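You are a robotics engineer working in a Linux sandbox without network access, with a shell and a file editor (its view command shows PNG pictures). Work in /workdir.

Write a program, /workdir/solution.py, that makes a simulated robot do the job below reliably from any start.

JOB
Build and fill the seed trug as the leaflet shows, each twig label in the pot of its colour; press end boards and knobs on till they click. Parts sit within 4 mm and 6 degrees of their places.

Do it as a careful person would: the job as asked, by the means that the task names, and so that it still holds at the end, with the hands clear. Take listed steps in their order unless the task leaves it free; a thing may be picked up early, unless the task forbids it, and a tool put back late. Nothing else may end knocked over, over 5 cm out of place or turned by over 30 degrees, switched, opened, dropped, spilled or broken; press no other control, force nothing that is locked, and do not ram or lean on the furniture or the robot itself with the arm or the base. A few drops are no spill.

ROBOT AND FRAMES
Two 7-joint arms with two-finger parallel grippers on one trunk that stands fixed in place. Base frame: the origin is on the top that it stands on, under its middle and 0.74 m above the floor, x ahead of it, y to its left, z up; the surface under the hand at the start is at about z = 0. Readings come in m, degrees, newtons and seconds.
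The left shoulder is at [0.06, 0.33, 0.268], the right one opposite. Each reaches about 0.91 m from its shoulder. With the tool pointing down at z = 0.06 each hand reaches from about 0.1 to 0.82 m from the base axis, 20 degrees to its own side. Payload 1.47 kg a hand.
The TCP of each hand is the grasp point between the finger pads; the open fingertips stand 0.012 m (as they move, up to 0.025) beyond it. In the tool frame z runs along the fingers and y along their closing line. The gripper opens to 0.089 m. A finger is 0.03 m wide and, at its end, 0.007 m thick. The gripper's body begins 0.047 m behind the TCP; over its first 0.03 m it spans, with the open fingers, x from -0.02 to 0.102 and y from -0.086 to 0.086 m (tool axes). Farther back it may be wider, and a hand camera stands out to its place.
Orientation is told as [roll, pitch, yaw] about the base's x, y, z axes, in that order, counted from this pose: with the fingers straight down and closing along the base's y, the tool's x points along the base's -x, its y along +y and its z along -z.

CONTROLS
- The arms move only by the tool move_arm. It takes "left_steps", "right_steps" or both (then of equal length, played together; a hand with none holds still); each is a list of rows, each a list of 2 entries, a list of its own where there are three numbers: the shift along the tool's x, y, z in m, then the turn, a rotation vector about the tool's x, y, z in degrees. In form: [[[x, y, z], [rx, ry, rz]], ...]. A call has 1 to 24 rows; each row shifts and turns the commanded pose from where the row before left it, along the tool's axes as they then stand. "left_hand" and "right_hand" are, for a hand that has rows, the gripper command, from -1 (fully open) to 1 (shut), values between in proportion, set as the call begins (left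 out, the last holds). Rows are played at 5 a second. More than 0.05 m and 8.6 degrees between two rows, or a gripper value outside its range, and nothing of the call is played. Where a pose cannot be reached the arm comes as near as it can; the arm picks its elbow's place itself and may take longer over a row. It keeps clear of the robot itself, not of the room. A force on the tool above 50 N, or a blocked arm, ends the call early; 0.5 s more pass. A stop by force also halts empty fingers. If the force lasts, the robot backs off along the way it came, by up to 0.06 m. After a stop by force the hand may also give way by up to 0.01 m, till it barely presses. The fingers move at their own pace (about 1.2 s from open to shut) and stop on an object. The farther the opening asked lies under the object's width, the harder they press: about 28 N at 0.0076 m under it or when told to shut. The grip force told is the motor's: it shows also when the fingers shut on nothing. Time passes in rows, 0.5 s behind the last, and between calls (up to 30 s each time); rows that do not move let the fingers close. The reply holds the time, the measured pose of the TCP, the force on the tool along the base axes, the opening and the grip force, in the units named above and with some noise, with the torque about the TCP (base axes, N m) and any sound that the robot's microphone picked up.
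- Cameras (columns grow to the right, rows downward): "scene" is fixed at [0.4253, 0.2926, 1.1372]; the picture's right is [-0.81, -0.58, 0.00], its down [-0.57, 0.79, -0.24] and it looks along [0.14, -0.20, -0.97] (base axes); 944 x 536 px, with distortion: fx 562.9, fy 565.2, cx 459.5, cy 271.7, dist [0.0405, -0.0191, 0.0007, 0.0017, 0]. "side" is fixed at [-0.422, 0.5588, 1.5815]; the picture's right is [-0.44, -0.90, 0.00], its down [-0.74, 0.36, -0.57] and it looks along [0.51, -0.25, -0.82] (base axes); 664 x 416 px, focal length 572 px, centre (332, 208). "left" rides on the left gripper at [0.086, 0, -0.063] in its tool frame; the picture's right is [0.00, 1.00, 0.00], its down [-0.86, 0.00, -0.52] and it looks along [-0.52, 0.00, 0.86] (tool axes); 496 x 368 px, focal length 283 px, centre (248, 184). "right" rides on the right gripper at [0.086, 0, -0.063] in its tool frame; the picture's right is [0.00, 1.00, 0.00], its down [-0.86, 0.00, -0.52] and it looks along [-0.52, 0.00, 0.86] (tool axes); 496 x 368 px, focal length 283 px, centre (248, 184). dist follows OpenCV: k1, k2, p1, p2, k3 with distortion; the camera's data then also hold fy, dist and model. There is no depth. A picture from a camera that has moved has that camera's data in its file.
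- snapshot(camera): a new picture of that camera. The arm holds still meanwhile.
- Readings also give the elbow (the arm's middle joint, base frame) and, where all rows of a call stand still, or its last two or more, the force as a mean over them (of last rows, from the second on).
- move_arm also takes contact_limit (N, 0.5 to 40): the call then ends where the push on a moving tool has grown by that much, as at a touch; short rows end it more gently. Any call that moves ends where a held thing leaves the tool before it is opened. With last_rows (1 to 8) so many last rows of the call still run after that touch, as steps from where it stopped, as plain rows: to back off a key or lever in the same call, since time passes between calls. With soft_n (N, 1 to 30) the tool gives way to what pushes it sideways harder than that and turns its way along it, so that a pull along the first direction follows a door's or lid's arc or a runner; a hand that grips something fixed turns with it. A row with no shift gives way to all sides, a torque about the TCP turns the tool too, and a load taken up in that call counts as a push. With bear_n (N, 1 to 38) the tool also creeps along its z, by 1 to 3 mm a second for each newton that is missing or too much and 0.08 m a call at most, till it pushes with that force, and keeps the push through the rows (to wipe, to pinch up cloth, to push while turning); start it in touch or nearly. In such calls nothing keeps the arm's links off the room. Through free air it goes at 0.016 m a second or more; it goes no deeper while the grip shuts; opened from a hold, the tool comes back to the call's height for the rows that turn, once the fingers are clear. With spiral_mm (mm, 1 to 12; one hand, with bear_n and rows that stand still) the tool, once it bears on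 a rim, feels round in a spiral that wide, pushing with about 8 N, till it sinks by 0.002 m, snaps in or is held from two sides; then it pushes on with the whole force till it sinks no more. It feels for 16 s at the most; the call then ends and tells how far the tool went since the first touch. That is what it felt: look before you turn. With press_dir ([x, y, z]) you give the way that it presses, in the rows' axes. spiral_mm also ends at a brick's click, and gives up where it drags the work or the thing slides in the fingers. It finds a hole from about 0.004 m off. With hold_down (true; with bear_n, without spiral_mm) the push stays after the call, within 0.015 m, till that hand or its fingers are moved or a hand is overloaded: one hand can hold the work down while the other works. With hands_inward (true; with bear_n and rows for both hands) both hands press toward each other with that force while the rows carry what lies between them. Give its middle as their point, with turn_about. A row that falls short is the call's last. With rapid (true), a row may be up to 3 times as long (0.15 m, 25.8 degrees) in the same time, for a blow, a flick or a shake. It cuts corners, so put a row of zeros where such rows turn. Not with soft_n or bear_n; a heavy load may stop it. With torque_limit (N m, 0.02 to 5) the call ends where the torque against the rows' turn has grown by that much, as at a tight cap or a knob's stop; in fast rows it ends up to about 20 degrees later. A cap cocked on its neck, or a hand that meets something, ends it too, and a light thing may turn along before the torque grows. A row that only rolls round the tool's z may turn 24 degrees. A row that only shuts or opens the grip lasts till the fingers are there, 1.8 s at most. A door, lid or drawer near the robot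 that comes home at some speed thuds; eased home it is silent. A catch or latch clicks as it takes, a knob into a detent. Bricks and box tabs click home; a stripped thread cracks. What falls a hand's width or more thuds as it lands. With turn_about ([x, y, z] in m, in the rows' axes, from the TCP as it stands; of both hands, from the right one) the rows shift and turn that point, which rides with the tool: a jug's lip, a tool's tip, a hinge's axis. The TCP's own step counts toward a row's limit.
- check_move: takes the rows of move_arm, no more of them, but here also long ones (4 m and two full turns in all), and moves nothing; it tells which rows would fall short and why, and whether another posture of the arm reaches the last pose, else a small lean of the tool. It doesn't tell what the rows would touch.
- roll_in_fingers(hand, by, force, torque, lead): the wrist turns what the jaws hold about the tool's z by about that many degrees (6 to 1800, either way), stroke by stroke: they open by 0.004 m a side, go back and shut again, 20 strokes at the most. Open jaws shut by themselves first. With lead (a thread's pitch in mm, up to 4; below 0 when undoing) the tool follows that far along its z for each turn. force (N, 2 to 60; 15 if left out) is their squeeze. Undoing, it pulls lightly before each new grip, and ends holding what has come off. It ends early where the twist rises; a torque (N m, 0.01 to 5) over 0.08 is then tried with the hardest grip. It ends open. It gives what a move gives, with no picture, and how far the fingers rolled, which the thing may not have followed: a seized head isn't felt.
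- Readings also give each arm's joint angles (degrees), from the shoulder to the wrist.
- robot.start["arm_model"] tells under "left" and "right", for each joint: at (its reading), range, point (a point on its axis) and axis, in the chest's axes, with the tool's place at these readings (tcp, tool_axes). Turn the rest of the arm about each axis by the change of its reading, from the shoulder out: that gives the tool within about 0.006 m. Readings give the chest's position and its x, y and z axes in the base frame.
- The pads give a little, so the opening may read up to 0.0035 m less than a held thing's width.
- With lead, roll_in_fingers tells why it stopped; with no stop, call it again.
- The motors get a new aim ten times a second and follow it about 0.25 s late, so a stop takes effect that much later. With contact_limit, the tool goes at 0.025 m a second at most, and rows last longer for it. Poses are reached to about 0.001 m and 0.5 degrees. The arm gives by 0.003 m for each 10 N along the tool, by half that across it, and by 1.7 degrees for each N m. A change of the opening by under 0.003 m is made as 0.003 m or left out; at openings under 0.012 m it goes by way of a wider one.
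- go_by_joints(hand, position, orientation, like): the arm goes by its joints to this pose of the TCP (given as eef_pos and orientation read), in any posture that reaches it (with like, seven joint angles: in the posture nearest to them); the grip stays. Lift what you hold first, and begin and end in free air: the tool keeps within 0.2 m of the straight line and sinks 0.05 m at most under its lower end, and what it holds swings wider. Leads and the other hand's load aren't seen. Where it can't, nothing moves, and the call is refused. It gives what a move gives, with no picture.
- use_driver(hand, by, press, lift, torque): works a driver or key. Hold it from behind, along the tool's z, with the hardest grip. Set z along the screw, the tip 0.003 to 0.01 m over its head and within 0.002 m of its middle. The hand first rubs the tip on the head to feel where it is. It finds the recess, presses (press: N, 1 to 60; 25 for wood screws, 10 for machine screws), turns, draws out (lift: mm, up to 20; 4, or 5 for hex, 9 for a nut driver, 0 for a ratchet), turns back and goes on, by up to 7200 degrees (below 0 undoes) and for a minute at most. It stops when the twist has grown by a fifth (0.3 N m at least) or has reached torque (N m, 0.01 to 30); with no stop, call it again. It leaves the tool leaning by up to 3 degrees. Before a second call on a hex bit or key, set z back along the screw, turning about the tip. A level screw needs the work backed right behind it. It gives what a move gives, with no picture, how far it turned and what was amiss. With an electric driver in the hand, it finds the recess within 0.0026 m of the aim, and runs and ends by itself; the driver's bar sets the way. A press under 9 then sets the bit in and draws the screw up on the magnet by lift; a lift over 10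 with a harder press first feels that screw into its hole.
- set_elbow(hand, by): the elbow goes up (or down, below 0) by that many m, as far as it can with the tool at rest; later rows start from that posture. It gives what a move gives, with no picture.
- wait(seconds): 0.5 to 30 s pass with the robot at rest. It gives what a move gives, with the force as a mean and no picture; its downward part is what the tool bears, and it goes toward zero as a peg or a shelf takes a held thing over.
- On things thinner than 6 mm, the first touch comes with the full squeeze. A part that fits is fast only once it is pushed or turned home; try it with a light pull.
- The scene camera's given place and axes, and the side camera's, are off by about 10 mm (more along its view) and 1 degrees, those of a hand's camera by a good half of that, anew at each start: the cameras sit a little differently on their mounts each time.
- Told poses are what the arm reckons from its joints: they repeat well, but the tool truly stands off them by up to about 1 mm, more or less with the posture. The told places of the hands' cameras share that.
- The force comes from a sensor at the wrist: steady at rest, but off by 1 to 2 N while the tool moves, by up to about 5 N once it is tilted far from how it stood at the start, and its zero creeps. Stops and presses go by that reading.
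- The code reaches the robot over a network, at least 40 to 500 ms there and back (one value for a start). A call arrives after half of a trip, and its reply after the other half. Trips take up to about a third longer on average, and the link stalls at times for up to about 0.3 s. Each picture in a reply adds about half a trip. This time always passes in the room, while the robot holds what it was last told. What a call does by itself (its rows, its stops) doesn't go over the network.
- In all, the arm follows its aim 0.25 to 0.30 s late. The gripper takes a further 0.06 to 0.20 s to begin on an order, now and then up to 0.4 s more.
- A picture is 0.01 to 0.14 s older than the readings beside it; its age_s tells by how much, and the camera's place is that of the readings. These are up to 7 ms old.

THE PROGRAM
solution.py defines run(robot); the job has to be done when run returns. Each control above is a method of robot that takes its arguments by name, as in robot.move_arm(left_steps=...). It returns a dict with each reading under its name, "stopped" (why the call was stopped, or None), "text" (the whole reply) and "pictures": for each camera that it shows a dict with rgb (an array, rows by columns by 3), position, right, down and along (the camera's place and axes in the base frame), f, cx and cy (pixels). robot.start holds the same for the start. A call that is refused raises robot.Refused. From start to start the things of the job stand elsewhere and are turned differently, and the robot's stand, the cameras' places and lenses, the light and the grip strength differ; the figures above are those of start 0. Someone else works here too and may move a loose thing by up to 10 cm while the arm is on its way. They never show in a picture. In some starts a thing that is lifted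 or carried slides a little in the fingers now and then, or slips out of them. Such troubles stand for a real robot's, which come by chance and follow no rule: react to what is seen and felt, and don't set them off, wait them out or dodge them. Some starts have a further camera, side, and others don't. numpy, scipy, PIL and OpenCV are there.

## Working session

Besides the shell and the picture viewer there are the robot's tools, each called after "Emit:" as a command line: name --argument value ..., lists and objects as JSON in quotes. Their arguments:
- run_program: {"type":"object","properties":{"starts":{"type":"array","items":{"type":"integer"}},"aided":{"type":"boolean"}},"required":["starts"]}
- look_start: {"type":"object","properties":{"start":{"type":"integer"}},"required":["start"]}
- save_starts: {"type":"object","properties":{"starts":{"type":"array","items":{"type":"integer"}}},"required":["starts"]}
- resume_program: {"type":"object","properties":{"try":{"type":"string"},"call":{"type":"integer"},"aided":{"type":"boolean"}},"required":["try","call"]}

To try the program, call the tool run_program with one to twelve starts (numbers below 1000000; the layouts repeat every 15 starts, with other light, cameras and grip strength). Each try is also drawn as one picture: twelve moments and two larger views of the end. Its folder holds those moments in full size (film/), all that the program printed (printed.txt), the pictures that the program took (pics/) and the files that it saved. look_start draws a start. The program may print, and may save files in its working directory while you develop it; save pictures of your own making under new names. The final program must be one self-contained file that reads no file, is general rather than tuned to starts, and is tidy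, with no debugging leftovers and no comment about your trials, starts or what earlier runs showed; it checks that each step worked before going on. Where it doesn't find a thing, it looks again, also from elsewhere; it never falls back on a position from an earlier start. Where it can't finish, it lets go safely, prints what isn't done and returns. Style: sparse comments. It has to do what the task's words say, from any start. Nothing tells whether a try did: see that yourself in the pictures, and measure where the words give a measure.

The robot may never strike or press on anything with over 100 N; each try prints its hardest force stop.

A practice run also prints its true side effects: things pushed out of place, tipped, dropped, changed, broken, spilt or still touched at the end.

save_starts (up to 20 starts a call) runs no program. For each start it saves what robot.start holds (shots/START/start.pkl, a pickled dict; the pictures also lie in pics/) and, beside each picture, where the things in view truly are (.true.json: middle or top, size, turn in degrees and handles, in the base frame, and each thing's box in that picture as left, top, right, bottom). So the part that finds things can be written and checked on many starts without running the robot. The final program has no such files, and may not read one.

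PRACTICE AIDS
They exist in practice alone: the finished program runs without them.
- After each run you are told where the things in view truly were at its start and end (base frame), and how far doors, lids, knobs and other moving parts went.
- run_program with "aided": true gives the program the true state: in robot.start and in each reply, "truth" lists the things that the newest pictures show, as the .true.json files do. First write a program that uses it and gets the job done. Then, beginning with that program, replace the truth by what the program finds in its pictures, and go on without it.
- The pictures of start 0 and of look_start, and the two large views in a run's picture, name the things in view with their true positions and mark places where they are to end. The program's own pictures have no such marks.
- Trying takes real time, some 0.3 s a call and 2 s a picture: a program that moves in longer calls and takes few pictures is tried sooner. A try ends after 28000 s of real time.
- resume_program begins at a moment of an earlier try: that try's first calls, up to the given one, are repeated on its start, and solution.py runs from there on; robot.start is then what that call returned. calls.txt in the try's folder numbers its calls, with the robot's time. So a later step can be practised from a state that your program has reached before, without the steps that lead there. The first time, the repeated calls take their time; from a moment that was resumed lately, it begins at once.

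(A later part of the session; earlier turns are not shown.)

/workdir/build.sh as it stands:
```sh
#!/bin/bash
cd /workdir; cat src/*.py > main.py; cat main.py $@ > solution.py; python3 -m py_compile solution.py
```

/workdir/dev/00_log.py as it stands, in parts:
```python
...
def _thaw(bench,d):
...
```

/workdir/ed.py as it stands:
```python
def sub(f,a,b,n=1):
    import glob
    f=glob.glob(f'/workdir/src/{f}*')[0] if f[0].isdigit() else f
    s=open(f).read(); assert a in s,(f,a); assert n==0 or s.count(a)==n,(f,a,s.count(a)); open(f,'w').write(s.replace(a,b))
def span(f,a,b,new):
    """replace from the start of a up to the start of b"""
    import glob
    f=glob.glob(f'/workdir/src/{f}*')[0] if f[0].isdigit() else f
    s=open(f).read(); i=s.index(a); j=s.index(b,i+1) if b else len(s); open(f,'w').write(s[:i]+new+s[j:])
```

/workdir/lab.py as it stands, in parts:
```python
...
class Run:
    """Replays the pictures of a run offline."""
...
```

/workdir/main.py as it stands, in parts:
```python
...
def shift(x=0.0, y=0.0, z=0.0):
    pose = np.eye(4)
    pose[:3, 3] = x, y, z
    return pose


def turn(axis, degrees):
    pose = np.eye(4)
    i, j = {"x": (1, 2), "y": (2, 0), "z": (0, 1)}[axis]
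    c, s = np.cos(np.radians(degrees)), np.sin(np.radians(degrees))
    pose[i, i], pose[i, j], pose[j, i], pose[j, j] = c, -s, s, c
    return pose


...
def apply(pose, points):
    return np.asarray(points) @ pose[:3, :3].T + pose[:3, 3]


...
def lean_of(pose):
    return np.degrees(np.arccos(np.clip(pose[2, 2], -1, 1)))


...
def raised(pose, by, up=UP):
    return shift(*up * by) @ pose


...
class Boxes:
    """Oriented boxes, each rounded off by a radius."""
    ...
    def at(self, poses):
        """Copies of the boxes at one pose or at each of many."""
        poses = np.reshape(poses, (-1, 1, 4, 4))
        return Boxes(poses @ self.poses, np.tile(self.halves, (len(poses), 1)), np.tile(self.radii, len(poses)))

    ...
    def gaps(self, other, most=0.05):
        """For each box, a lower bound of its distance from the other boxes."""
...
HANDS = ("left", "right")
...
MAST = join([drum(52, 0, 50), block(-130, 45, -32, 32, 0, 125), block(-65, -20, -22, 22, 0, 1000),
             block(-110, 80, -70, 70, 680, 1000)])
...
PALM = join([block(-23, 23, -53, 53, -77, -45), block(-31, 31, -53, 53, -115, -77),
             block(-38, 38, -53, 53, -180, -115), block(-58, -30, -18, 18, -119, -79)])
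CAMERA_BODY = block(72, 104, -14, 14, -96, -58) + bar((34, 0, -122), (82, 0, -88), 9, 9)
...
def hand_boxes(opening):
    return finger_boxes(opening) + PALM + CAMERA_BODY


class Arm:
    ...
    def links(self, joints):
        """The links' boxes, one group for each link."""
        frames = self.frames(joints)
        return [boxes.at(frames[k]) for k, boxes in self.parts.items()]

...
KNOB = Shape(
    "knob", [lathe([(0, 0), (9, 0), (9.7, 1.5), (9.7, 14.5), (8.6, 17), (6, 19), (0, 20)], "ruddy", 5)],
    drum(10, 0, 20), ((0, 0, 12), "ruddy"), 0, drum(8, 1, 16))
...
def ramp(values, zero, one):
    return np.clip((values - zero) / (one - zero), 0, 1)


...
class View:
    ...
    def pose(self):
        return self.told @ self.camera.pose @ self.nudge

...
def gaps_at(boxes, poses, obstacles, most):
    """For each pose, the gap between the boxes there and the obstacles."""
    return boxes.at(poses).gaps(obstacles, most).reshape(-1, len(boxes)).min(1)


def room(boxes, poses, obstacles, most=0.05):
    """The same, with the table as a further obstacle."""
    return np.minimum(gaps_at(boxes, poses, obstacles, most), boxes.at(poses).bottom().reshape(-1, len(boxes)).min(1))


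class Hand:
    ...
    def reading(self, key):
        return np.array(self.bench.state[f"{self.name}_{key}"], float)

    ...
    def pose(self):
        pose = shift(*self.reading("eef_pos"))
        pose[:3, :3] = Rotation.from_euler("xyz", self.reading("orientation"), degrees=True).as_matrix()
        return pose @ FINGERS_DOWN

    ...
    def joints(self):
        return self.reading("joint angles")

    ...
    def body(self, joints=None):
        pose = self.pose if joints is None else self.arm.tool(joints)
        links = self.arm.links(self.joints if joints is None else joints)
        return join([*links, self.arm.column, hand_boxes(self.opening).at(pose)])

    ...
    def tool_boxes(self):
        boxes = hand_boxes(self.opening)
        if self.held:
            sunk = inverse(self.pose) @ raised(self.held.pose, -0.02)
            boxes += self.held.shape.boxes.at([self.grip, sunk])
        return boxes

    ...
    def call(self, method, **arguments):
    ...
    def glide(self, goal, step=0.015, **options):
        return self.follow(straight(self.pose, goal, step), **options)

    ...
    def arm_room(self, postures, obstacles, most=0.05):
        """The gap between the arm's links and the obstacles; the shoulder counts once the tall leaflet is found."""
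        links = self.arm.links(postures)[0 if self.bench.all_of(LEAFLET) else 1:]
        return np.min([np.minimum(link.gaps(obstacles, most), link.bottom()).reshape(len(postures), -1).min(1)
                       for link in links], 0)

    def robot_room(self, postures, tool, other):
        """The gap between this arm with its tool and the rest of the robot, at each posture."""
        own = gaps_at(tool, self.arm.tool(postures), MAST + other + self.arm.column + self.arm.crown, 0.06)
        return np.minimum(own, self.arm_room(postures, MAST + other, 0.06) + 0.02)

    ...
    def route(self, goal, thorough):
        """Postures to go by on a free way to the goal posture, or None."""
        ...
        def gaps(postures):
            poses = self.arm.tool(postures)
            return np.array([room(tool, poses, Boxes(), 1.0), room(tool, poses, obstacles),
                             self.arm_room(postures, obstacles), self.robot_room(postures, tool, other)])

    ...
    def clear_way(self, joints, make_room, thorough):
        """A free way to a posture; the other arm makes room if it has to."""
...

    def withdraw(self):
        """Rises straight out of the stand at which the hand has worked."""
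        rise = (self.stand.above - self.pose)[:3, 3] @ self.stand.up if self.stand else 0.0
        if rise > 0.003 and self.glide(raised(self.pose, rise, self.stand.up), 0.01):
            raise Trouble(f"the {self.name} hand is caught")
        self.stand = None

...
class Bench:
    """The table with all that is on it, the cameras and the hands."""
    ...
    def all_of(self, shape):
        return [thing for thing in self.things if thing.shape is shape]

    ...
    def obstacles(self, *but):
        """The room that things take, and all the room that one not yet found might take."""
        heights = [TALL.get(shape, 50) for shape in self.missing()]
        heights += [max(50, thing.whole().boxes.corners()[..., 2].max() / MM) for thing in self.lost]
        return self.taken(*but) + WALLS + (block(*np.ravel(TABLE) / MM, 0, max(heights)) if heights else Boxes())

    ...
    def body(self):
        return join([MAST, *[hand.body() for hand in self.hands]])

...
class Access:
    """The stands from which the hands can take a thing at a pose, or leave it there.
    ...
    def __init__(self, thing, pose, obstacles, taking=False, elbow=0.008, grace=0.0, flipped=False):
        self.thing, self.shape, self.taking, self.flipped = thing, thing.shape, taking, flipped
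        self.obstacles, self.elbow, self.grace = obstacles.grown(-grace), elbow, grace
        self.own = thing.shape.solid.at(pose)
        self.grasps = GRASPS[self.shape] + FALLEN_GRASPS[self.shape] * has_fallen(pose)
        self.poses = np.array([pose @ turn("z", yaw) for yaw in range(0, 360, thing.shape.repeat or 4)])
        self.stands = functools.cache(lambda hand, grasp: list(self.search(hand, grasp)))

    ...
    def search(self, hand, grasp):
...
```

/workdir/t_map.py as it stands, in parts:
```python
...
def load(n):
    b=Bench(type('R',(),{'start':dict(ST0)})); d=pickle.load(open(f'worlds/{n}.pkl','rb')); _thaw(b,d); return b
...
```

```bash
cd /workdir && cat > t_pk.py <<'E'
from lab import *
import lab
r=Run('051_start167'); b=r.bench
lab._thaw(b,r.snaps[650][1])
S=pickle.load(open('runs/058_start60002/peek.pkl','rb'))
for s in S[2:4]+[r.snaps[656][1]['state']]:
    b.state=s
    h=b.hands[0]; h.held=None; b.hands[1].held=None
    tool,obst,other=h.tool_boxes(),b.obstacles(None),h.other.body()
    q=h.joints[None]; P=h.arm.tool(q)
    print(q,P[0,:3,3].round(3),room(tool,P,Boxes(),1.),room(tool,P,obst),h.arm_room(q,obst),h.robot_room(q,tool,other),b.berth)
    for k in range(2):
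        t=time.time(); w=h.route(h.parked,True); print(None if w is None else np.round(w),time.time()-t)
E
timeout 300 python3 t_pk.py
```

```text
[[ 44.8  63.7  54.7 112.2  34.  -62.9 -57.2]] [ 0.213 -0.304  0.078] [0.05216429] [0.01825294] [0.05] [0.01078585] 0.02
None 22.67364263534546
None 22.468292474746704
[[ 73.4  45.6  15.2 117.4  31.3 -48.3 -21.7]] [ 0.213 -0.305  0.078] [0.05251625] [0.01794165] [0.05] [0.0109398] 0.02
[[ 75.  22.  15. 137.  36. -44. -20.]
 [ 78.   3.  15. 146.  47. -36. -26.]
 [-66.  -6.   0. 114.   0.  82.   0.]] 0.6713900566101074
[[ 75.  22.  15. 137.  36. -44. -20.]
 [ 78.   3.  15. 146.  47. -36. -26.]
 [-66.  -6.   0. 114.   0.  82.   0.]] 0.6830077171325684
[[ 85.5  43.8  -1.6 119.8  22.4 -43.8  -5.8]] [ 0.213 -0.305  0.077] [0.05087568] [0.01734926] [0.05] [0.01386094] 0.02
[[ 88.  21.  -2. 139.  27. -41.  -9.]
 [ 95. -11.   0. 162.  46. -37. -23.]
 [-66.  -6.   0. 114.   0.  82.   0.]] 0.7891252040863037
[[ 88.  21.  -2. 139.  27. -41.  -9.]
 [ 95. -11.   0. 162.  46. -37. -23.]
 [-66.  -6.   0. 114.   0.  82.   0.]] 0.7596268653869629
```

```bash
cd /workdir && python3 - <<'E'
from ed import sub
sub('50','''    def follow(self, poses, **options):
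        """Leads the tool through the poses; returns why it stopped early, if it did."""
''','''    def lift_elbow(self):
        """Takes the elbow up again where the arm has let it swing out to the side."""
        if abs(self.joints[2]) > 46 and self.joints[1] > 15:
            with contextlib.suppress(Barred):
                self.call("set_elbow", hand=self.name, by=0.2)

    def follow(self, poses, **options):
        """Leads the tool through the poses; returns why it stopped early, if it did."""
        self.lift_elbow()
''')
sub('50','''        for _ in range(5):
            way = self.clear_way(''','''        for _ in range(5):
            self.lift_elbow()
            way = self.clear_way(''')
E
cat > t_j3.py <<'E'
from lab import *
n=0
for f in sorted(glob.glob('runs/05[01]_*/snaps.pkl')):
    sn,_=pickle.load(open(f,'rb'))
    for c in sorted(sn):
        st=sn[c][1]['state']
        for h in HANDS:
            q=st[h+'_joint angles']; n+=1
            if abs(q[2])>40: print(f[5:18],c,h,q,st[h+'_eef_pos'])
print(n)
E
./build.sh; timeout 200 python3 t_j3.py | tail -n 30
cat > dev/peek2.py <<'E'
def run(robot):
    robot.start.setdefault("arm_model",_AM); b=Bench(robot); h=b.hands[0]
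    def say(): print(b.state["stopped"],b.state["time"],h.joints,h.pose[:3,3],h.reading("elbow"),[l for l in b.state["text"].split("\n") if ":" not in l[:22]])
    say()
    g=raised(h.pose,0.031-h.pose[2,3]); 
    h.glide(g,0.003,contact_limit=3); say()
    h.glide(raised(h.pose,0.0786-h.pose[2,3]),0.01); say()
E
cat dev/am.txt >> dev/peek2.py; ./build.sh dev/peek2.py
```

```text
051_start164/ 360 right [91.2, 42.0, -41.6, 112.3, 18.2, -8.7, 20.4] [0.5097, 0.1906, 0.1383]
051_start164/ 361 right [91.2, 42.0, -41.6, 112.3, 18.2, -8.7, 20.4] [0.5097, 0.1906, 0.1383]
051_start164/ 368 right [90.5, 42.2, -40.9, 112.0, 18.4, -8.7, 20.1] [0.5111, 0.1907, 0.1358]
051_start164/ 369 right [90.5, 42.2, -40.9, 112.0, 18.4, -8.7, 20.1] [0.5111, 0.1907, 0.1358]
051_start164/ 372 right [90.5, 42.2, -40.9, 111.9, 18.4, -8.7, 20.1] [0.511, 0.1907, 0.1356]
051_start164/ 374 right [90.5, 42.2, -40.9, 112.0, 18.4, -8.7, 20.1] [0.5111, 0.1906, 0.1356]
051_start164/ 378 right [90.5, 42.2, -40.9, 112.0, 18.4, -8.7, 20.1] [0.5111, 0.1906, 0.1356]
10086
```

Emit:
resume_program --try "055_start60002" --call 653 --aided true

```text
start 60002: the program ran to its end; ended at 1417 s after 4 calls; force stops 0; side effects: none; picture: runs/059_start60002/film.png
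truly, at the start (base frame, m): trug floor middle [0.487, 0.025, 0.016], turned -178.0 degrees; side slat middle [0.198, -0.038, 0.029], turned 176.0 degrees; side slat middle [0.195, -0.09, 0.029], turned 176.0 degrees; pot plate middle [0.746, -0.041, 0.012], turned -180.0 degrees; red thumb pot middle [0.664, 0.1, 0.023], turned -39.0 degrees; red twig label middle [0.238, 0.041, 0.049], turned 169.0 degrees; yellow thumb pot middle [0.442, 0.183, 0.023], turned -71.0 degrees; yellow twig label middle [0.12, 0.064, 0.049], turned 169.0 degrees; blue thumb pot middle [0.208, 0.241, 0.023], turned 140.0 degrees; blue twig label middle [0.316, 0.025, 0.049], turned 169.0 degrees; purple thumb pot middle [0.305, -0.145, 0.023], turned 11.0 degrees; purple twig label middle [0.159, 0.056, 0.049], turned 169.0 degrees; white thumb pot middle [0.606, 0.207, 0.023], turned -84.0 degrees; white twig label middle [0.198, 0.048, 0.049], turned 169.0 degrees; green thumb pot middle [0.912, 0.132, 0.023], turned -4.0 degrees; green twig label middle [0.277, 0.033, 0.049], turned 169.0 degrees
truly, at the end (base frame, m): trug floor middle [0.487, 0.025, 0.016], turned -178.0 degrees; side slat middle [0.486, 0.095, 0.033], turned -178.0 degrees; side slat middle [0.489, -0.045, 0.033], turned -178.0 degrees; pot plate middle [0.487, 0.025, 0.035], turned -178.0 degrees; red thumb pot middle [0.554, -0.009, 0.037], turned -51.0 degrees; red twig label middle [0.554, -0.008, 0.07], turned 151.0 degrees; yellow thumb pot middle [0.488, -0.011, 0.037], turned -114.0 degrees; yellow twig label middle [0.488, -0.012, 0.07], turned 113.0 degrees; blue thumb pot middle [0.422, -0.012, 0.037], turned -168.0 degrees; blue twig label middle [0.421, -0.011, 0.07], turned 145.0 degrees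; purple thumb pot middle [0.552, 0.062, 0.037], turned 38.0 degrees; purple twig label middle [0.552, 0.061, 0.07], turned 105.0 degrees; white thumb pot middle [0.486, 0.06, 0.037], turned -130.0 degrees; white twig label middle [0.486, 0.06, 0.07], turned 98.0 degrees; green thumb pot middle [0.419, 0.058, 0.037], turned -44.0 degrees; green twig label middle [0.419, 0.057, 0.07], turned 129.0 degrees
None 1410.8 [ 38.1  81.3  68.  108.5  26.8 -70.7 -73.4] [ 0.2124 -0.3043  0.0539] [0.26   0.111  0.2931] ["left hand out of reach, approached as far as the arm can: row 2 (row 2: the arm would meet the robot's body; short by 0.003 m and 0.0 degrees)", "left joints allow a turn about the tool's z of: [30.0, 0.0]"]
None 1414.9 [ 39.   83.4  65.6 107.3  24.  -70.4 -71.6] [ 0.2126 -0.3042  0.0306] [0.258  0.1078 0.2801] ["left joints allow a turn about the tool's z of: [30.0, 0.0]"]
None 1417.2 [ 42.5  76.6  58.6 108.2  26.3 -67.5 -63.1] [ 0.2127 -0.3042  0.0306] [0.2451 0.0998 0.3092] ["left hand out of reach, approached as far as the arm can: row 1 (row 1: the arm would meet the robot's body; short by 0.004 m and 0.0 degrees)", "left joints allow a turn about the tool's z of: [30.0, 0.0]"]
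```

```bash
cd /workdir && cat > t_pk3.py <<'E'
from lab import *
import lab
r=Run('051_start167'); b=r.bench
lab._thaw(b,r.snaps[650][1]); b.state=pickle.load(open('runs/058_start60002/peek.pkl','rb'))[0]
h=b.hands[0]; other=h.other.body()
Q=[[38.1,81.3,68,108.5,26.8,-70.7,-73.4],[35,87.2,77.6,108.5,26.8,-74.5,-84.2],[44.8,63.7,54.7,112.2,34,-62.9,-57.2],[73.4,45.6,15.2,117.4,31.3,-48.3,-21.7],[39,83.4,65.6,107.3,24,-70.4,-71.6],[42.5,76.6,58.6,108.2,26.3,-67.5,-63.1],[86.1,44.1,-2.1,119.8,22.5,-44.5,-5.5],[85.2,48.1,-1.6,118.1,21.2,-46.7,-4.4]]
for q in np.array(Q):
    L=h.arm.links(q[None]); P=h.arm.tool(q)[0]
    f=lambda A,B:int(1000*A.gaps(B,0.2).min())
    print(q,'mast',[f(l,MAST) for l in L],'other',[f(l,other) for l in L],'cam-own',[f(CAMERA_BODY.at(P),l) for l in L[2:]],'palm-own',[f(PALM.at(P),l) for l in L[2:4]],'tool-other',f(hand_boxes(.029).at(P),other),'l-col',[f(l,h.arm.column) for l in L[1:]])
E
python3 t_pk3.py
```

```text
[ 38.1  81.3  68.  108.5  26.8 -70.7 -73.4] mast [161, 200, 69, 19, 46] other [200, 200, 109, 75, 71] cam-own [105, 94, 21] palm-own [53, 20] tool-other 9 l-col [10, 173, 200, 200]
[ 35.   87.2  77.6 108.5  26.8 -74.5 -84.2] mast [168, 200, 82, 23, 56] other [200, 200, 104, 59, 61] cam-own [99, 89, 21] palm-own [46, 22] tool-other 10 l-col [11, 175, 200, 200]
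[ 44.8  63.7  54.7 112.2  34.  -62.9 -57.2] mast [144, 186, 86, 15, 41] other [200, 200, 108, 80, 61] cam-own [118, 102, 21] palm-own [67, 19] tool-other 10 l-col [2, 168, 200, 200]
[ 73.4  45.6  15.2 117.4  31.3 -48.3 -21.7] mast [149, 59, 59, 22, 23] other [200, 200, 131, 108, 61] cam-own [144, 115, 21] palm-own [90, 24] tool-other 10 l-col [6, 164, 200, 200]
[ 39.   83.4  65.6 107.3  24.  -70.4 -71.6] mast [159, 200, 56, 19, 45] other [200, 200, 117, 73, 65] cam-own [105, 95, 21] palm-own [53, 20] tool-other 10 l-col [10, 178, 200, 200]
[ 42.5  76.6  58.6 108.2  26.3 -67.5 -63.1] mast [150, 200, 56, 17, 41] other [200, 200, 116, 75, 64] cam-own [110, 98, 21] palm-own [59, 19] tool-other 9 l-col [7, 174, 200, 200]
[ 86.1  44.1  -2.1 119.8  22.5 -44.5  -5.5] mast [163, 30, 21, 21, 21] other [200, 200, 139, 121, 63] cam-own [150, 117, 21] palm-own [96, 25] tool-other 11 l-col [8, 163, 200, 200]
[ 85.2  48.1  -1.6 118.1  21.2 -46.7  -4.4] mast [156, 33, 24, 16, 21] other [200, 200, 138, 117, 75] cam-own [147, 118, 21] palm-own [93, 26] tool-other 12 l-col [5, 160, 200, 200]
```

```bash
cd /workdir && ./build.sh && cat > t_pk4.py <<'E'
from lab import *
import lab
r=Run('051_start167'); b=r.bench
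lab._thaw(b,r.snaps[650][1]); b.state=r.snaps[650][1]['state']
k=min(b.all_of(KNOB),key=lambda t:t.pose[1,3]); print(k.pose[:3,3]); obst=b.obstacles(k)
for h in b.hands: h.held=None
for flipped in (False,True):
  A=Access(k,k.pose,obst,True,0.008,flipped=flipped)
  for step in (4,1):
    A.poses=np.array([k.pose@turn("z",y) for y in range(0,360,step)])
    for h in b.hands:
        other=h.other.body(h.other.parked)
        for gi,g in enumerate(A.grasps):
            for s in A.search(h,g):
                T=hand_boxes(g.wide); P=np.array([s.tool,s.above]); J=np.array([s.joints,s.joints_above])
                print(flipped,step,h.name,gi,round(g.wide*1000),'lean',round(lean_of(s.tool)),'z',s.tool[:3,2].round(2),'cost',round(s.cost+g.cost,1),'robot',(1000*h.robot_room(J,T,other)).round(1),'obst',(1000*gaps_at(T,P,obst,.05)).round(1),'mast',(1000*h.arm_room(J,MAST)).round(),s.joints.round())
E
timeout 300 python3 t_pk4.py | cut -c1-220
```

```text
[ 2.19258514e-01 -3.20159822e-01 -8.82480750e-05]
False 4 left 23 28 lean 120 z [ 0.36 -0.79 -0.5 ] cost 11.3 robot [11.5 11.5] obst [ 3.7 16.8] mast [11. 22.] [ 86.  53.  -2. 116.  21. -48.  -3.]
False 1 left 19 28 lean 130 z [ 0.33 -0.69 -0.64] cost 14.6 robot [9.4 9.4] obst [ 2.3 15. ] mast [15. 20.] [ 90.  47.  -7. 116.  24. -32.  -3.]
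False 1 left 19 28 lean 130 z [ 0.34 -0.69 -0.64] cost 14.7 robot [8.6 8.6] obst [ 3.7 16. ] mast [11. 19.] [ 91.  47.  -8. 116.  26. -31.  -4.]
False 1 left 22 40 lean 120 z [ 0.34 -0.8  -0.5 ] cost 14.7 robot [9.1 9.1] obst [ 2.3 13.6] mast [11. 21.] [ 85.  52.  -2. 116.  19. -49.  -3.]
False 1 left 23 28 lean 120 z [ 0.34 -0.8  -0.5 ] cost 10.0 robot [12.7 12.7] obst [ 2.3 15.7] mast [11. 21.] [ 85.  52.  -2. 116.  19. -49.  -3.]
False 1 left 23 28 lean 120 z [ 0.36 -0.79 -0.5 ] cost 11.3 robot [11.5 11.5] obst [ 3.7 16.8] mast [11. 22.] [ 86.  53.  -2. 116.  21. -48.  -3.]
False 1 left 23 28 lean 120 z [ 0.37 -0.78 -0.5 ] cost 12.5 robot [10.4 10.4] obst [ 5.1 17.8] mast [12. 18.] [ 87.  53.  -2. 115.  23. -48.  -3.]
False 1 left 23 28 lean 120 z [ 0.38 -0.78 -0.5 ] cost 13.6 robot [9.3 9.3] obst [ 6.5 18.9] mast [12. 14.] [ 87.  53.  -2. 115.  25. -48.  -4.]
False 1 left 23 28 lean 120 z [ 0.4  -0.77 -0.5 ] cost 14.0 robot [8.2 8.2] obst [ 8.  19.9] mast [11. 10.] [ 88.  53.  -3. 114.  27. -48.  -4.]
True 4 right 15 28 lean 140 z [ 0.17  0.62 -0.77] cost 15.2 robot [10.7  8.2] obst [7.2 7.2] mast [50. 50.] [ -66.   23.    1.  158. -139.  -38.   -2.]
True 4 right 19 28 lean 130 z [ 0.21  0.74 -0.64] cost 11.7 robot [10.7 10.7] obst [9.4 9.4] mast [50. 50.] [ -71.   35.    1.  152. -141.  -44.   -5.]
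True 4 right 22 40 lean 120 z [ 0.23  0.83 -0.5 ] cost 13.9 robot [8.7 8.7] obst [8.1 8.1] mast [34. 50.] [ -73.   45.    1.  145. -143.  -51.   -7.]
True 4 right 23 28 lean 120 z [ 0.36 -0.79 -0.5 ] cost 11.4 robot [11.5 11.5] obst [ 3.7 16.8] mast [14. 21.] [ 82.  45.  -1. 146. 143. -50.   7.]
True 4 right 23 28 lean 120 z [ 0.23  0.83 -0.5 ] cost 11.3 robot [10.7 10.7] obst [11.3 11.3] mast [34. 50.] [ -73.   45.    1.  145. -143.  -51.   -7.]
True 4 right 23 28 lean 120 z [ 0.18  0.85 -0.5 ] cost 9.2 robot [14.3 14.3] obst [6.3 6.2] mast [35. 50.] [ -70.   46.    1.  143. -144.  -52.   -5.]
True 1 left 19 28 lean 130 z [ 0.33 -0.69 -0.64] cost 14.9 robot [9.4 9.4] obst [ 2.3 15. ] mast [50. 50.] [  78.   40.   -2.  101. -143.   13.  152.]
True 1 left 19 28 lean 130 z [ 0.34 -0.69 -0.64] cost 14.9 robot [8.6 8.6] obst [ 3.7 16. ] mast [50. 50.] [  78.   40.   -3.  101. -141.   13.  151.]
True 1 left 23 28 lean 120 z [ 0.4  -0.77 -0.5 ] cost 14.4 robot [8.2 8.2] obst [ 8.  19.9] mast [50. 50.] [  79.   39.   -0.  108. -151.   30.  162.]
True 1 right 15 28 lean 140 z [ 0.17  0.62 -0.77] cost 15.2 robot [10.7  8.2] obst [7.2 7.2] mast [50. 50.] [ -66.   23.    1.  158. -139.  -38.   -2.]
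True 1 right 15 28 lean 140 z [ 0.16  0.62 -0.77] cost 14.1 robot [11.6 10. ] obst [6.2 6.2] mast [50. 50.] [ -65.   24.    0.  158. -139.  -39.   -1.]
True 1 right 19 28 lean 130 z [ 0.33 -0.69 -0.64] cost 15.5 robot [9.4 9.4] obst [ 2.3 15. ] mast [38. 39.] [ 80.  34.  -1. 154. 140. -43.   6.]
True 1 right 19 28 lean 130 z [ 0.34 -0.69 -0.64] cost 15.6 robot [8.6 8.6] obst [ 3.7 16. ] mast [38. 38.] [ 81.  34.  -1. 154. 140. -43.   7.]
True 1 right 19 28 lean 130 z [ 0.23  0.73 -0.64] cost 13.9 robot [8.8 8.8] obst [11.8 11.8] mast [50. 50.] [ -73.   34.    1.  153. -140.  -44.   -6.]
True 1 right 19 28 lean 130 z [ 0.22  0.73 -0.64] cost 12.9 robot [9.8 9.8] obst [10.6 10.6] mast [50. 50.] [ -72.   35.    1.  153. -141.  -44.   -5.]
True 1 right 19 28 lean 130 z [ 0.21  0.74 -0.64] cost 11.7 robot [10.7 10.7] obst [9.4 9.4] mast [50. 50.] [ -71.   35.    1.  152. -141.  -44.   -5.]
True 1 right 19 28 lean 130 z [ 0.19  0.74 -0.64] cost 10.5 robot [11.6 11.6] obst [8.3 8.3] mast [50. 50.] [ -70.   35.    1.  152. -141.  -45.   -5.]
True 1 right 19 28 lean 130 z [ 0.18  0.74 -0.64] cost 9.3 robot [12.4 12.4] obst [7.1 7.1] mast [50. 50.] [ -69.   35.    1.  151. -142.  -45.   -4.]
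True 1 right 19 28 lean 130 z [ 0.17  0.75 -0.64] cost 9.2 robot [13.3 13.3] obst [6. 6.] mast [50. 50.] [ -68.   35.    1.  151. -142.  -45.   -4.]
True 1 right 22 40 lean 120 z [ 0.34 -0.8  -0.5 ] cost 14.8 robot [9.1 9.1] obst [ 2.3 13.6] mast [14. 20.] [ 81.  45.  -1. 146. 143. -51.   7.]
True 1 right 22 40 lean 120 z [ 0.23  0.83 -0.5 ] cost 13.9 robot [8.7 8.7] obst [8.1 8.1] mast [34. 50.] [ -73.   45.    1.  145. -143.  -51.   -7.]
True 1 right 22 40 lean 120 z [ 0.22  0.84 -0.5 ] cost 12.4 robot [10.2 10.2] obst [6.8 6.8] mast [34. 50.] [ -72.   45.    1.  145. -143.  -51.   -6.]
True 1 right 23 28 lean 120 z [ 0.34 -0.8  -0.5 ] cost 10.1 robot [12.7 12.7] obst [ 2.3 15.7] mast [14. 20.] [ 81.  45.  -1. 146. 143. -51.   7.]
True 1 right 23 28 lean 120 z [ 0.36 -0.79 -0.5 ] cost 11.4 robot [11.5 11.5] obst [ 3.7 16.8] mast [14. 21.] [ 82.  45.  -1. 146. 143. -50.   7.]
True 1 right 23 28 lean 120 z [ 0.37 -0.78 -0.5 ] cost 12.7 robot [10.4 10.4] obst [ 5.1 17.8] mast [14. 21.] [ 83.  45.  -1. 147. 142. -50.   8.]
True 1 right 23 28 lean 120 z [ 0.38 -0.78 -0.5 ] cost 13.9 robot [9.3 9.3] obst [ 6.5 18.9] mast [14. 22.] [ 84.  45.  -1. 147. 142. -49.   8.]
True 1 right 23 28 lean 120 z [ 0.4  -0.77 -0.5 ] cost 14.3 robot [8.2 8.2] obst [ 8.  19.9] mast [14. 22.] [ 85.  45.  -1. 148. 142. -49.   8.]
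True 1 right 23 28 lean 120 z [ 0.26  0.83 -0.5 ] cost 14.1 robot [8.8 8.8] obst [13.9 13.9] mast [34. 50.] [ -75.   45.    1.  146. -143.  -50.   -8.]
True 1 right 23 28 lean 120 z [ 0.25  0.83 -0.5 ] cost 12.7 robot [9.8 9.8] obst [12.6 12.6] mast [34. 50.] [ -74.   45.    1.  146. -143.  -50.   -7.]
True 1 right 23 28 lean 120 z [ 0.23  0.83 -0.5 ] cost 11.3 robot [10.7 10.7] obst [11.3 11.3] mast [34. 50.] [ -73.   45.    1.  145. -143.  -51.   -7.]
True 1 right 23 28 lean 120 z [ 0.22  0.84 -0.5 ] cost 10.3 robot [11.6 11.6] obst [10. 10.] mast [34. 50.] [ -72.   45.    1.  145. -143.  -51.   -6.]
True 1 right 23 28 lean 120 z [ 0.2   0.84 -0.5 ] cost 9.2 robot [12.4 12.4] obst [8.7 8.7] mast [34. 50.] [ -71.   45.    1.  144. -144.  -52.   -6.]
True 1 right 23 28 lean 120 z [ 0.19  0.84 -0.5 ] cost 8.6 robot [13.3 13.3] obst [7.5 7.5] mast [35. 50.] [ -70.   46.    1.  144. -144.  -52.   -6.]
True 1 right 23 28 lean 120 z [ 0.18  0.85 -0.5 ] cost 9.2 robot [14.3 14.3] obst [6.3 6.2] mast [35. 50.] [ -70.   46.    1.  143. -144.  -52.   -5.]
```

```bash
cd /workdir && python3 - <<'E'
from ed import sub
sub('50','''    def lift_elbow(self):
        """Takes the elbow up again where the arm has let it swing out to the side."""
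        if abs(self.joints[2]) > 46 and self.joints[1] > 15:
            with contextlib.suppress(Barred):
                self.call("set_elbow", hand=self.name, by=0.2)

''','')
sub('50','''why it stopped early, if it did."""
        self.lift_elbow()
''','''why it stopped early, if it did."""
''')
sub('50','''            self.lift_elbow()
            way = self.clear_way(''','''            self.unbind()
            way = self.clear_way(''')
sub('50','''    def withdraw(self):
        """Rises straight out of the stand at which the hand has worked."""
''','''    def unbind(self):
        """Close to the robot's body the arm stalls and its elbow swings out: draws the tool off and lifts the elbow."""
        sagged = abs(self.joints[2]) > 46 and self.joints[1] > 15
        if sagged or "would meet the robot" in self.bench.state["text"]:
            poses = [shift(*apply(turn("z", yaw), (0.003, 0, 0))) @ self.pose for yaw in range(0, 360, 30)]
            gaps = gaps_at(self.tool_boxes(), poses, MAST + self.arm.column + self.other.body(), 0.03)
            if gaps.min() < 0.01:
                self.follow([poses[gaps.argmax()]], contact_limit=4)
        if sagged:
            with contextlib.suppress(Barred):
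                self.call("set_elbow", hand=self.name, by=0.2)

    def withdraw(self):
        """Rises straight out of the stand at which the hand has worked."""
        self.unbind()
''')
sub('70','''thing.shape.repeat or 4)''','''thing.shape.repeat or 2)''')
E
cat > dev/peek2.py <<'E'
def run(robot):
    robot.start.setdefault("arm_model",_AM); b=Bench(robot); h=b.hands[0]
    def say(): print(b.state["stopped"],b.state["time"],h.joints,h.pose[:3,3],h.reading("elbow"),[l[:150] for l in b.state["text"].split("\n") if ":" not in l[:22]])
    say(); h.unbind(); say(); h.unbind(); say()
    g=raised(h.pose,0.04-h.pose[2,3]); 
    h.glide(g,0.003,contact_limit=3); say(); h.unbind()
    h.glide(raised(h.pose,0.0786-h.pose[2,3]),0.01); say()
E
cat dev/am.txt >> dev/peek2.py; ./build.sh dev/peek2.py
```

```text
(no output)
```

Emit:
resume_program --try "055_start60002" --call 653 --aided true

```text
start 60002: the program ran to its end; ended at 1419 s after 4 calls; force stops 0; side effects: none; picture: runs/060_start60002/film.png
truly, at the start (base frame, m): trug floor middle [0.487, 0.025, 0.016], turned -178.0 degrees; side slat middle [0.198, -0.038, 0.029], turned 176.0 degrees; side slat middle [0.195, -0.09, 0.029], turned 176.0 degrees; pot plate middle [0.746, -0.041, 0.012], turned -180.0 degrees; red thumb pot middle [0.664, 0.1, 0.023], turned -39.0 degrees; red twig label middle [0.238, 0.041, 0.049], turned 169.0 degrees; yellow thumb pot middle [0.442, 0.183, 0.023], turned -71.0 degrees; yellow twig label middle [0.12, 0.064, 0.049], turned 169.0 degrees; blue thumb pot middle [0.208, 0.241, 0.023], turned 140.0 degrees; blue twig label middle [0.316, 0.025, 0.049], turned 169.0 degrees; purple thumb pot middle [0.305, -0.145, 0.023],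 turned 11.0 degrees; purple twig label middle [0.159, 0.056, 0.049], turned 169.0 degrees; white thumb pot middle [0.606, 0.207, 0.023], turned -84.0 degrees; white twig label middle [0.198, 0.048, 0.049], turned 169.0 degrees; green thumb pot middle [0.912, 0.132, 0.023], turned -4.0 degrees; green twig label middle [0.277, 0.033, 0.049], turned 169.0 degrees
truly, at the end (base frame, m): trug floor middle [0.487, 0.025, 0.016], turned -178.0 degrees; side slat middle [0.486, 0.095, 0.033], turned -178.0 degrees; side slat middle [0.489, -0.045, 0.033], turned -178.0 degrees; pot plate middle [0.487, 0.025, 0.035], turned -178.0 degrees; red thumb pot middle [0.554, -0.009, 0.037], turned -51.0 degrees; red twig label middle [0.554, -0.008, 0.07], turned 151.0 degrees; yellow thumb pot middle [0.488, -0.011, 0.037], turned -114.0 degrees; yellow twig label middle [0.488, -0.012, 0.07], turned 113.0 degrees; blue thumb pot middle [0.422, -0.012, 0.037], turned -168.0 degrees; blue twig label middle [0.421, -0.011, 0.07], turned 145.0 degrees; purple thumb pot middle [0.552, 0.062, 0.037], turned 38.0 degrees; purple twig label middle [0.552, 0.061, 0.07], turned 105.0 degrees; white thumb pot middle [0.486, 0.06, 0.037], turned -130.0 degrees; white twig label middle [0.486, 0.06, 0.07], turned 98.0 degrees; green thumb pot middle [0.419, 0.058, 0.037], turned -44.0 degrees; green twig label middle [0.419, 0.057, 0.07], turned 129.0 degrees
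None 1410.8 [ 38.1  81.3  68.  108.5  26.8 -70.7 -73.4] [ 0.2124 -0.3043  0.0539] [0.26   0.111  0.2931] ["left hand out of reach, approached as far as the arm can: row 2 (row 2: the arm would meet the robot's body; short by 0.003 m and 0.0 degrees)", "left joints allow a turn about the tool's z of: [30.0, 0.0]"]
None 1414.1 [ 72.3  49.8  15.8 116.   29.  -50.8 -20.9] [ 0.2145 -0.303   0.0538] [0.1239 0.0809 0.4189] ['left hand out of reach, approached as far as the arm can: row 1']
None 1414.1 [ 72.3  49.8  15.8 116.   29.  -50.8 -20.9] [ 0.2145 -0.303   0.0538] [0.1239 0.0809 0.4189] ['left hand out of reach, approached as far as the arm can: row 1']
None 1416.5 [ 72.1  52.1  15.8 114.9  27.9 -51.8 -20.4] [ 0.2153 -0.3026  0.0402] [0.1271 0.0759 0.408 ] ["left joints allow a turn about the tool's z of: [40.0, -230.0]"]
None 1419.0 [ 72.4  45.6  16.1 117.6  31.  -48.5 -22.2] [ 0.2152 -0.3036  0.0783] [0.12  0.092 0.437] ["left joints allow a turn about the tool's z of: [40.0, -230.0]"]
```

```bash
cd /workdir && ./build.sh && cmp main.py solution.py && awk 'length>120' solution.py && cp solution.py final_v3.py && cp -r src src_old12 && md5sum solution.py
```

```text
2110dc06653a5e1cdbefa609f079cbb2  solution.py
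```

Emit:
run_program --starts '[60002,60004]' --aided true

```text
start 60002: the program ran to its end; ended at 1423 s after 679 calls; force stops 0; side effects: none; picture: runs/061_start60002/film.png
truly, at the start (base frame, m): trug floor middle [0.487, 0.025, 0.016], turned -178.0 degrees; side slat middle [0.198, -0.038, 0.029], turned 176.0 degrees; side slat middle [0.195, -0.09, 0.029], turned 176.0 degrees; pot plate middle [0.746, -0.041, 0.012], turned -180.0 degrees; red thumb pot middle [0.664, 0.1, 0.023], turned -39.0 degrees; red twig label middle [0.238, 0.041, 0.049], turned 169.0 degrees; yellow thumb pot middle [0.442, 0.183, 0.023], turned -71.0 degrees; yellow twig label middle [0.12, 0.064, 0.049], turned 169.0 degrees; blue thumb pot middle [0.208, 0.241, 0.023], turned 140.0 degrees; blue twig label middle [0.316, 0.025, 0.049], turned 169.0 degrees; purple thumb pot middle [0.305, -0.145, 0.023], turned 11.0 degrees; purple twig label middle [0.159, 0.056, 0.049], turned 169.0 degrees; white thumb pot middle [0.606, 0.207, 0.023], turned -84.0 degrees; white twig label middle [0.198, 0.048, 0.049], turned 169.0 degrees; green thumb pot middle [0.912, 0.132, 0.023], turned -4.0 degrees; green twig label middle [0.277, 0.033, 0.049], turned 169.0 degrees
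truly, at the end (base frame, m): trug floor middle [0.487, 0.025, 0.016], turned -178.0 degrees; side slat middle [0.484, 0.095, 0.033], turned -178.0 degrees; side slat middle [0.489, -0.046, 0.033], turned -178.0 degrees; pot plate middle [0.487, 0.025, 0.035], turned -178.0 degrees; red thumb pot middle [0.554, -0.008, 0.037], turned -48.0 degrees; red twig label middle [0.555, -0.008, 0.07], turned -118.0 degrees; yellow thumb pot middle [0.488, -0.01, 0.037], turned -117.0 degrees; yellow twig label middle [0.488, -0.011, 0.07], turned 116.0 degrees; blue thumb pot middle [0.422, -0.013, 0.037], turned -165.0 degrees; blue twig label middle [0.422, -0.013, 0.07], turned 157.0 degrees; purple thumb pot middle [0.552, 0.061, 0.037], turned 1.0 degrees; purple twig label middle [0.551, 0.061, 0.07], turned 96.0 degrees; white thumb pot middle [0.486, 0.062, 0.037], turned -117.0 degrees; white twig label middle [0.486, 0.062, 0.07], turned 96.0 degrees; green thumb pot middle [0.419, 0.057, 0.037], turned -53.0 degrees; green twig label middle [0.419, 0.057, 0.07], turned 118.0 degrees
knob: the fingers did not get to the knob
knob: the knob is no longer over its place
The trug is built and filled.

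start 60004: the program ran to its end; ended at 1235 s after 617 calls; force stops 0; side effects: none; picture: runs/061_start60004/film.png
truly, at the start (base frame, m): trug floor middle [0.475, 0.032, 0.016], turned -179.0 degrees; side slat middle [0.199, -0.074, 0.029], turned -167.0 degrees; side slat middle [0.21, -0.124, 0.029], turned -167.0 degrees; pot plate middle [0.743, -0.072, 0.012], turned 168.0 degrees; red thumb pot middle [0.843, -0.24, 0.023], turned -87.0 degrees; red twig label middle [0.222, 0.035, 0.049], turned 166.0 degrees; yellow thumb pot middle [0.434, 0.292, 0.023], turned 154.0 degrees; yellow twig label middle [0.106, 0.064, 0.049], turned 166.0 degrees; blue thumb pot middle [0.136, 0.195, 0.023], turned 119.0 degrees; blue twig label middle [0.3, 0.015, 0.049], turned 166.0 degrees; purple thumb pot middle [0.337, 0.213, 0.023], turned 96.0 degrees; purple twig label middle [0.145, 0.054, 0.049], turned 166.0 degrees; white thumb pot middle [0.602, 0.192, 0.023], turned 179.0 degrees; white twig label middle [0.184, 0.044, 0.049], turned 166.0 degrees; green thumb pot middle [0.729, 0.149, 0.023], turned 135.0 degrees; green twig label middle [0.261, 0.025, 0.049], turned 166.0 degrees
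truly, at the end (base frame, m): trug floor middle [0.475, 0.032, 0.016], turned -179.0 degrees; side slat middle [0.474, 0.101, 0.033], turned -179.0 degrees; side slat middle [0.476, -0.039, 0.033], turned -179.0 degrees; pot plate middle [0.475, 0.031, 0.035], turned -179.0 degrees; red thumb pot middle [0.542, -0.001, 0.037], turned -91.0 degrees; red twig label middle [0.542, -0.001, 0.07], turned -113.0 degrees; yellow thumb pot middle [0.476, -0.004, 0.037], turned 72.0 degrees; yellow twig label middle [0.476, -0.004, 0.07], turned 147.0 degrees; blue thumb pot middle [0.41, -0.005, 0.037], turned -153.0 degrees; blue twig label middle [0.41, -0.004, 0.07], turned 146.0 degrees; purple thumb pot middle [0.54, 0.068, 0.037], turned 36.0 degrees; purple twig label middle [0.539, 0.068, 0.07], turned 100.0 degrees; white thumb pot middle [0.475, 0.067, 0.037], turned -178.0 degrees; white twig label middle [0.474, 0.065, 0.07], turned 96.0 degrees; green thumb pot middle [0.408, 0.066, 0.037], turned 21.0 degrees; green twig label middle [0.408, 0.067, 0.07], turned 122.0 degrees
The trug is built and filled.
```

```bash
cd /workdir && ls -l --time-style=full-iso runs/061_start6000[24]/ | cut -c24-; tail -n 100 runs/061_start60002/calls.txt | awk '{printf "%s %s %s | ", $1,$2,substr($4,1,5)}'; echo; cd runs/061_start60002/pics; for f in $(ls *.json | tail -n 26); do python3 -c "
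import json,sys; d=json.load(open('$f')); print('$f',d.get('position'),d.get('along'))"; done
```

```text
t   15170 1970-01-01 00:00:00.000000000 +0000 calls.txt
t    4096 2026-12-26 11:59:59.589534748 +0000 film
t 1449249 1970-01-01 00:00:00.000000000 +0000 film.png
t   20480 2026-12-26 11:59:09.682794576 +0000 pics
t     115 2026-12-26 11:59:27.801070685 +0000 printed.txt
t  135115 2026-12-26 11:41:34.238146804 +0000 solution.py



t   13653 1970-01-01 00:00:00.000000000 +0000 calls.txt
t    4096 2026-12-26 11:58:03.289529842 +0000 film
t 1508181 1970-01-01 00:00:00.000000000 +0000 film.png
t   20480 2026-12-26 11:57:25.414570727 +0000 pics
t      30 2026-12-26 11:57:41.406573036 +0000 printed.txt
t  135115 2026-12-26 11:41:34.020980728 +0000 solution.py
579 1213.3 snaps | 580 1216.3 move_ | 581 1216.5 snaps | 582 1220.1 move_ | 583 1221.7 move_ | 584 1224.3 move_ | 585 1224.6 snaps | 586 1226.7 go_by | 587 1228.7 go_by | 588 1229.8 go_by | 589 1233.0 move_ | 590 1236.0 go_by | 591 1238.5 go_by | 592 1241.0 go_by | 593 1242.3 go_by | 594 1243.6 go_by | 595 1245.0 go_by | 596 1245.3 snaps | 597 1245.7 snaps | 598 1250.2 move_ | 599 1250.4 snaps | 600 1250.8 snaps | 601 1254.7 move_ | 602 1256.0 move_ | 603 1258.6 move_ | 604 1258.8 snaps | 605 1259.2 snaps | 606 1262.0 move_ | 607 1263.8 go_by | 608 1267.1 move_ | 609 1269.7 move_ | 610 1272.1 move_ | 611 1274.5 move_ | 612 1277.2 move_ | 613 1282.0 move_ | 614 1285.3 go_by | 615 1286.6 go_by | 616 1288.0 go_by | 617 1290.6 go_by | 618 1293.0 go_by | 619 1294.3 go_by | 620 1296.1 go_by | 621 1299.2 go_by | 622 1300.9 go_by | 623 1301.2 snaps | 624 1303.6 move_ | 625 1303.8 snaps | 626 1305.3 move_ | 627 1306.7 move_ | 628 1308.5 move_ | 629 1312.6 go_by | 630 1312.8 snaps | 631 1315.6 move_ | 632 1315.8 snaps | 633 1319.6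 move_ | 634 1321.3 move_ | 635 1323.9 move_ | 636 1324.2 snaps | 637 1327.0 go_by | 638 1328.3 go_by | 639 1329.9 go_by | 640 1334.8 move_ | 641 1338.7 go_by | 642 1339.9 go_by | 643 1343.2 go_by | 644 1345.0 go_by | 645 1347.2 go_by | 646 1347.5 snaps | 647 1347.9 snaps | 648 1350.4 go_by | 649 1351.1 snaps | 650 1351.5 snaps | 651 1356.0 move_ | 652 1356.2 snaps | 653 1356.6 snaps | 654 1360.7 move_ | 655 1362.0 move_ | 656 1364.6 move_ | 657 1364.9 snaps | 658 1365.2 snaps | 659 1368.7 move_ | 660 1371.8 go_by | 661 1374.0 go_by | 662 1375.8 go_by | 663 1379.0 move_ | 664 1381.5 move_ | 665 1384.0 move_ | 666 1386.4 move_ | 667 1389.0 move_ | 668 1391.8 move_ | 669 1394.6 go_by | 670 1394.8 snaps | 671 1397.4 move_ | 672 1400.0 go_by | 673 1400.2 snaps | 674 1413.2 go_by | 675 1415.8 go_by | 676 1418.6 go_by | 677 1421.3 go_by | 678 1423.3 go_by | 
623_left.json [0.4185, 0.2797, 0.2569] [0.2571, -0.9471, -0.1922]
624_right.json [0.5182, 0.0256, 0.306] [-0.012, -0.0016, -0.9999]
632_left.json [0.1902, -0.2386, 0.1428] [-0.171, 0.4909, -0.8544]
634_left.json [0.1905, -0.2388, 0.1178] [-0.1677, 0.4828, -0.8595]
638_left.json [0.1898, -0.2393, 0.143] [-0.1596, 0.4941, -0.8546]
649_right.json [0.4301, 0.1208, 0.2801] [0.6527, -0.3809, -0.6549]
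650_left.json [0.6816, 0.0271, 0.283] [-0.5208, 0.0008, -0.8537]
652_right.json [0.4301, 0.121, 0.2803] [0.6527, -0.3805, -0.6551]
653_left.json [0.6793, 0.0278, 0.2475] [-0.5208, 0.0007, -0.8537]
657_right.json [0.4301, 0.121, 0.2803] [0.6527, -0.3806, -0.6551]
658_left.json [0.6791, 0.028, 0.2825] [-0.5212, 0.0016, -0.8535]
677_left.json [0.2189, -0.3077, 0.1878] [0.1434, -0.2879, -0.9469]
679_left.json [0.2184, -0.3128, 0.1723] [0.1356, -0.291, -0.9471]
684_left.json [0.2087, -0.2955, 0.1856] [0.2029, -0.4345, -0.8776]
686_left.json [0.2089, -0.2941, 0.1608] [0.2093, -0.4402, -0.8732]
690_left.json [0.2099, -0.2947, 0.1849] [0.1987, -0.4378, -0.8769]
702_right.json [0.5291, -0.125, 0.2389] [-0.693, 0.696, -0.188]
703_left.json [0.3541, 0.0206, 0.3274] [0.4775, 0.0154, -0.8786]
705_right.json [0.5292, -0.125, 0.2389] [-0.6929, 0.6961, -0.1879]
706_left.json [0.3689, 0.0215, 0.3263] [0.3852, 0.0079, -0.9228]
708_right.json [0.5291, -0.125, 0.2389] [-0.6929, 0.6961, -0.1879]
709_left.json [0.3704, 0.0214, 0.2912] [0.3822, 0.0146, -0.9239]
713_right.json [0.5291, -0.1251, 0.2389] [-0.6929, 0.6961, -0.1879]
714_left.json [0.3703, 0.0211, 0.3245] [0.3757, 0.0094, -0.9267]
726_left.json [0.4898, 0.2408, 0.2344] [-0.0007, -0.9005, -0.435]
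729_right.json [0.4891, -0.201, 0.2327] [-0.0024, 0.8991, -0.4376]
```

```bash
cd /workdir && python3 t_last.py 061; ls v/last_061*; cat t_last.py
```

```text
v/last_061_0.png
import sys,glob,os
from PIL import Image,ImageDraw
run=sys.argv[1]; ds=sorted(glob.glob(f'runs/{run}_start*'))
for part in range(0,len(ds),6):
    W=Image.new('RGB',(496*4,368*3))
    for k,d in enumerate(ds[part:part+6]):
        ps=[p for p in sorted(glob.glob(d+'/pics/*.png'),key=lambda p:int(os.path.basename(p).split('_')[0])) if 'left' in p or 'right' in p][-2:]
        for j,p in enumerate(ps):
            im=Image.open(p).convert('RGB').resize((496,368)); ImageDraw.Draw(im).text((4,4),d[-4:]+' '+os.path.basename(p),fill='red')
            W.paste(im,(((k%2)*2+j)*496,(k//2)*368))
    W.save(f'v/last_{run}_{part//6}.png')
```

```bash
cd /workdir && python3 - <<'E'
from ed import sub
sub('70','6 * ramp(robot_room[way].min(), 0.013, 0.009)','9 * ramp(robot_room[way].min(), 0.013, 0.01)')
E
./build.sh && cmp main.py solution.py && awk 'length>120' solution.py && cp solution.py final_v3.py && rm -r src_old12 && cp -r src src_old12 && md5sum solution.py; grep -n "^def ramp" -A3 solution.py
```

```text
93f449ae372a0b5b391e8469085aecc8  solution.py
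607:def ramp(values, zero, one):
608-    return np.clip((values - zero) / (one - zero), 0, 1)
609-
610-
```

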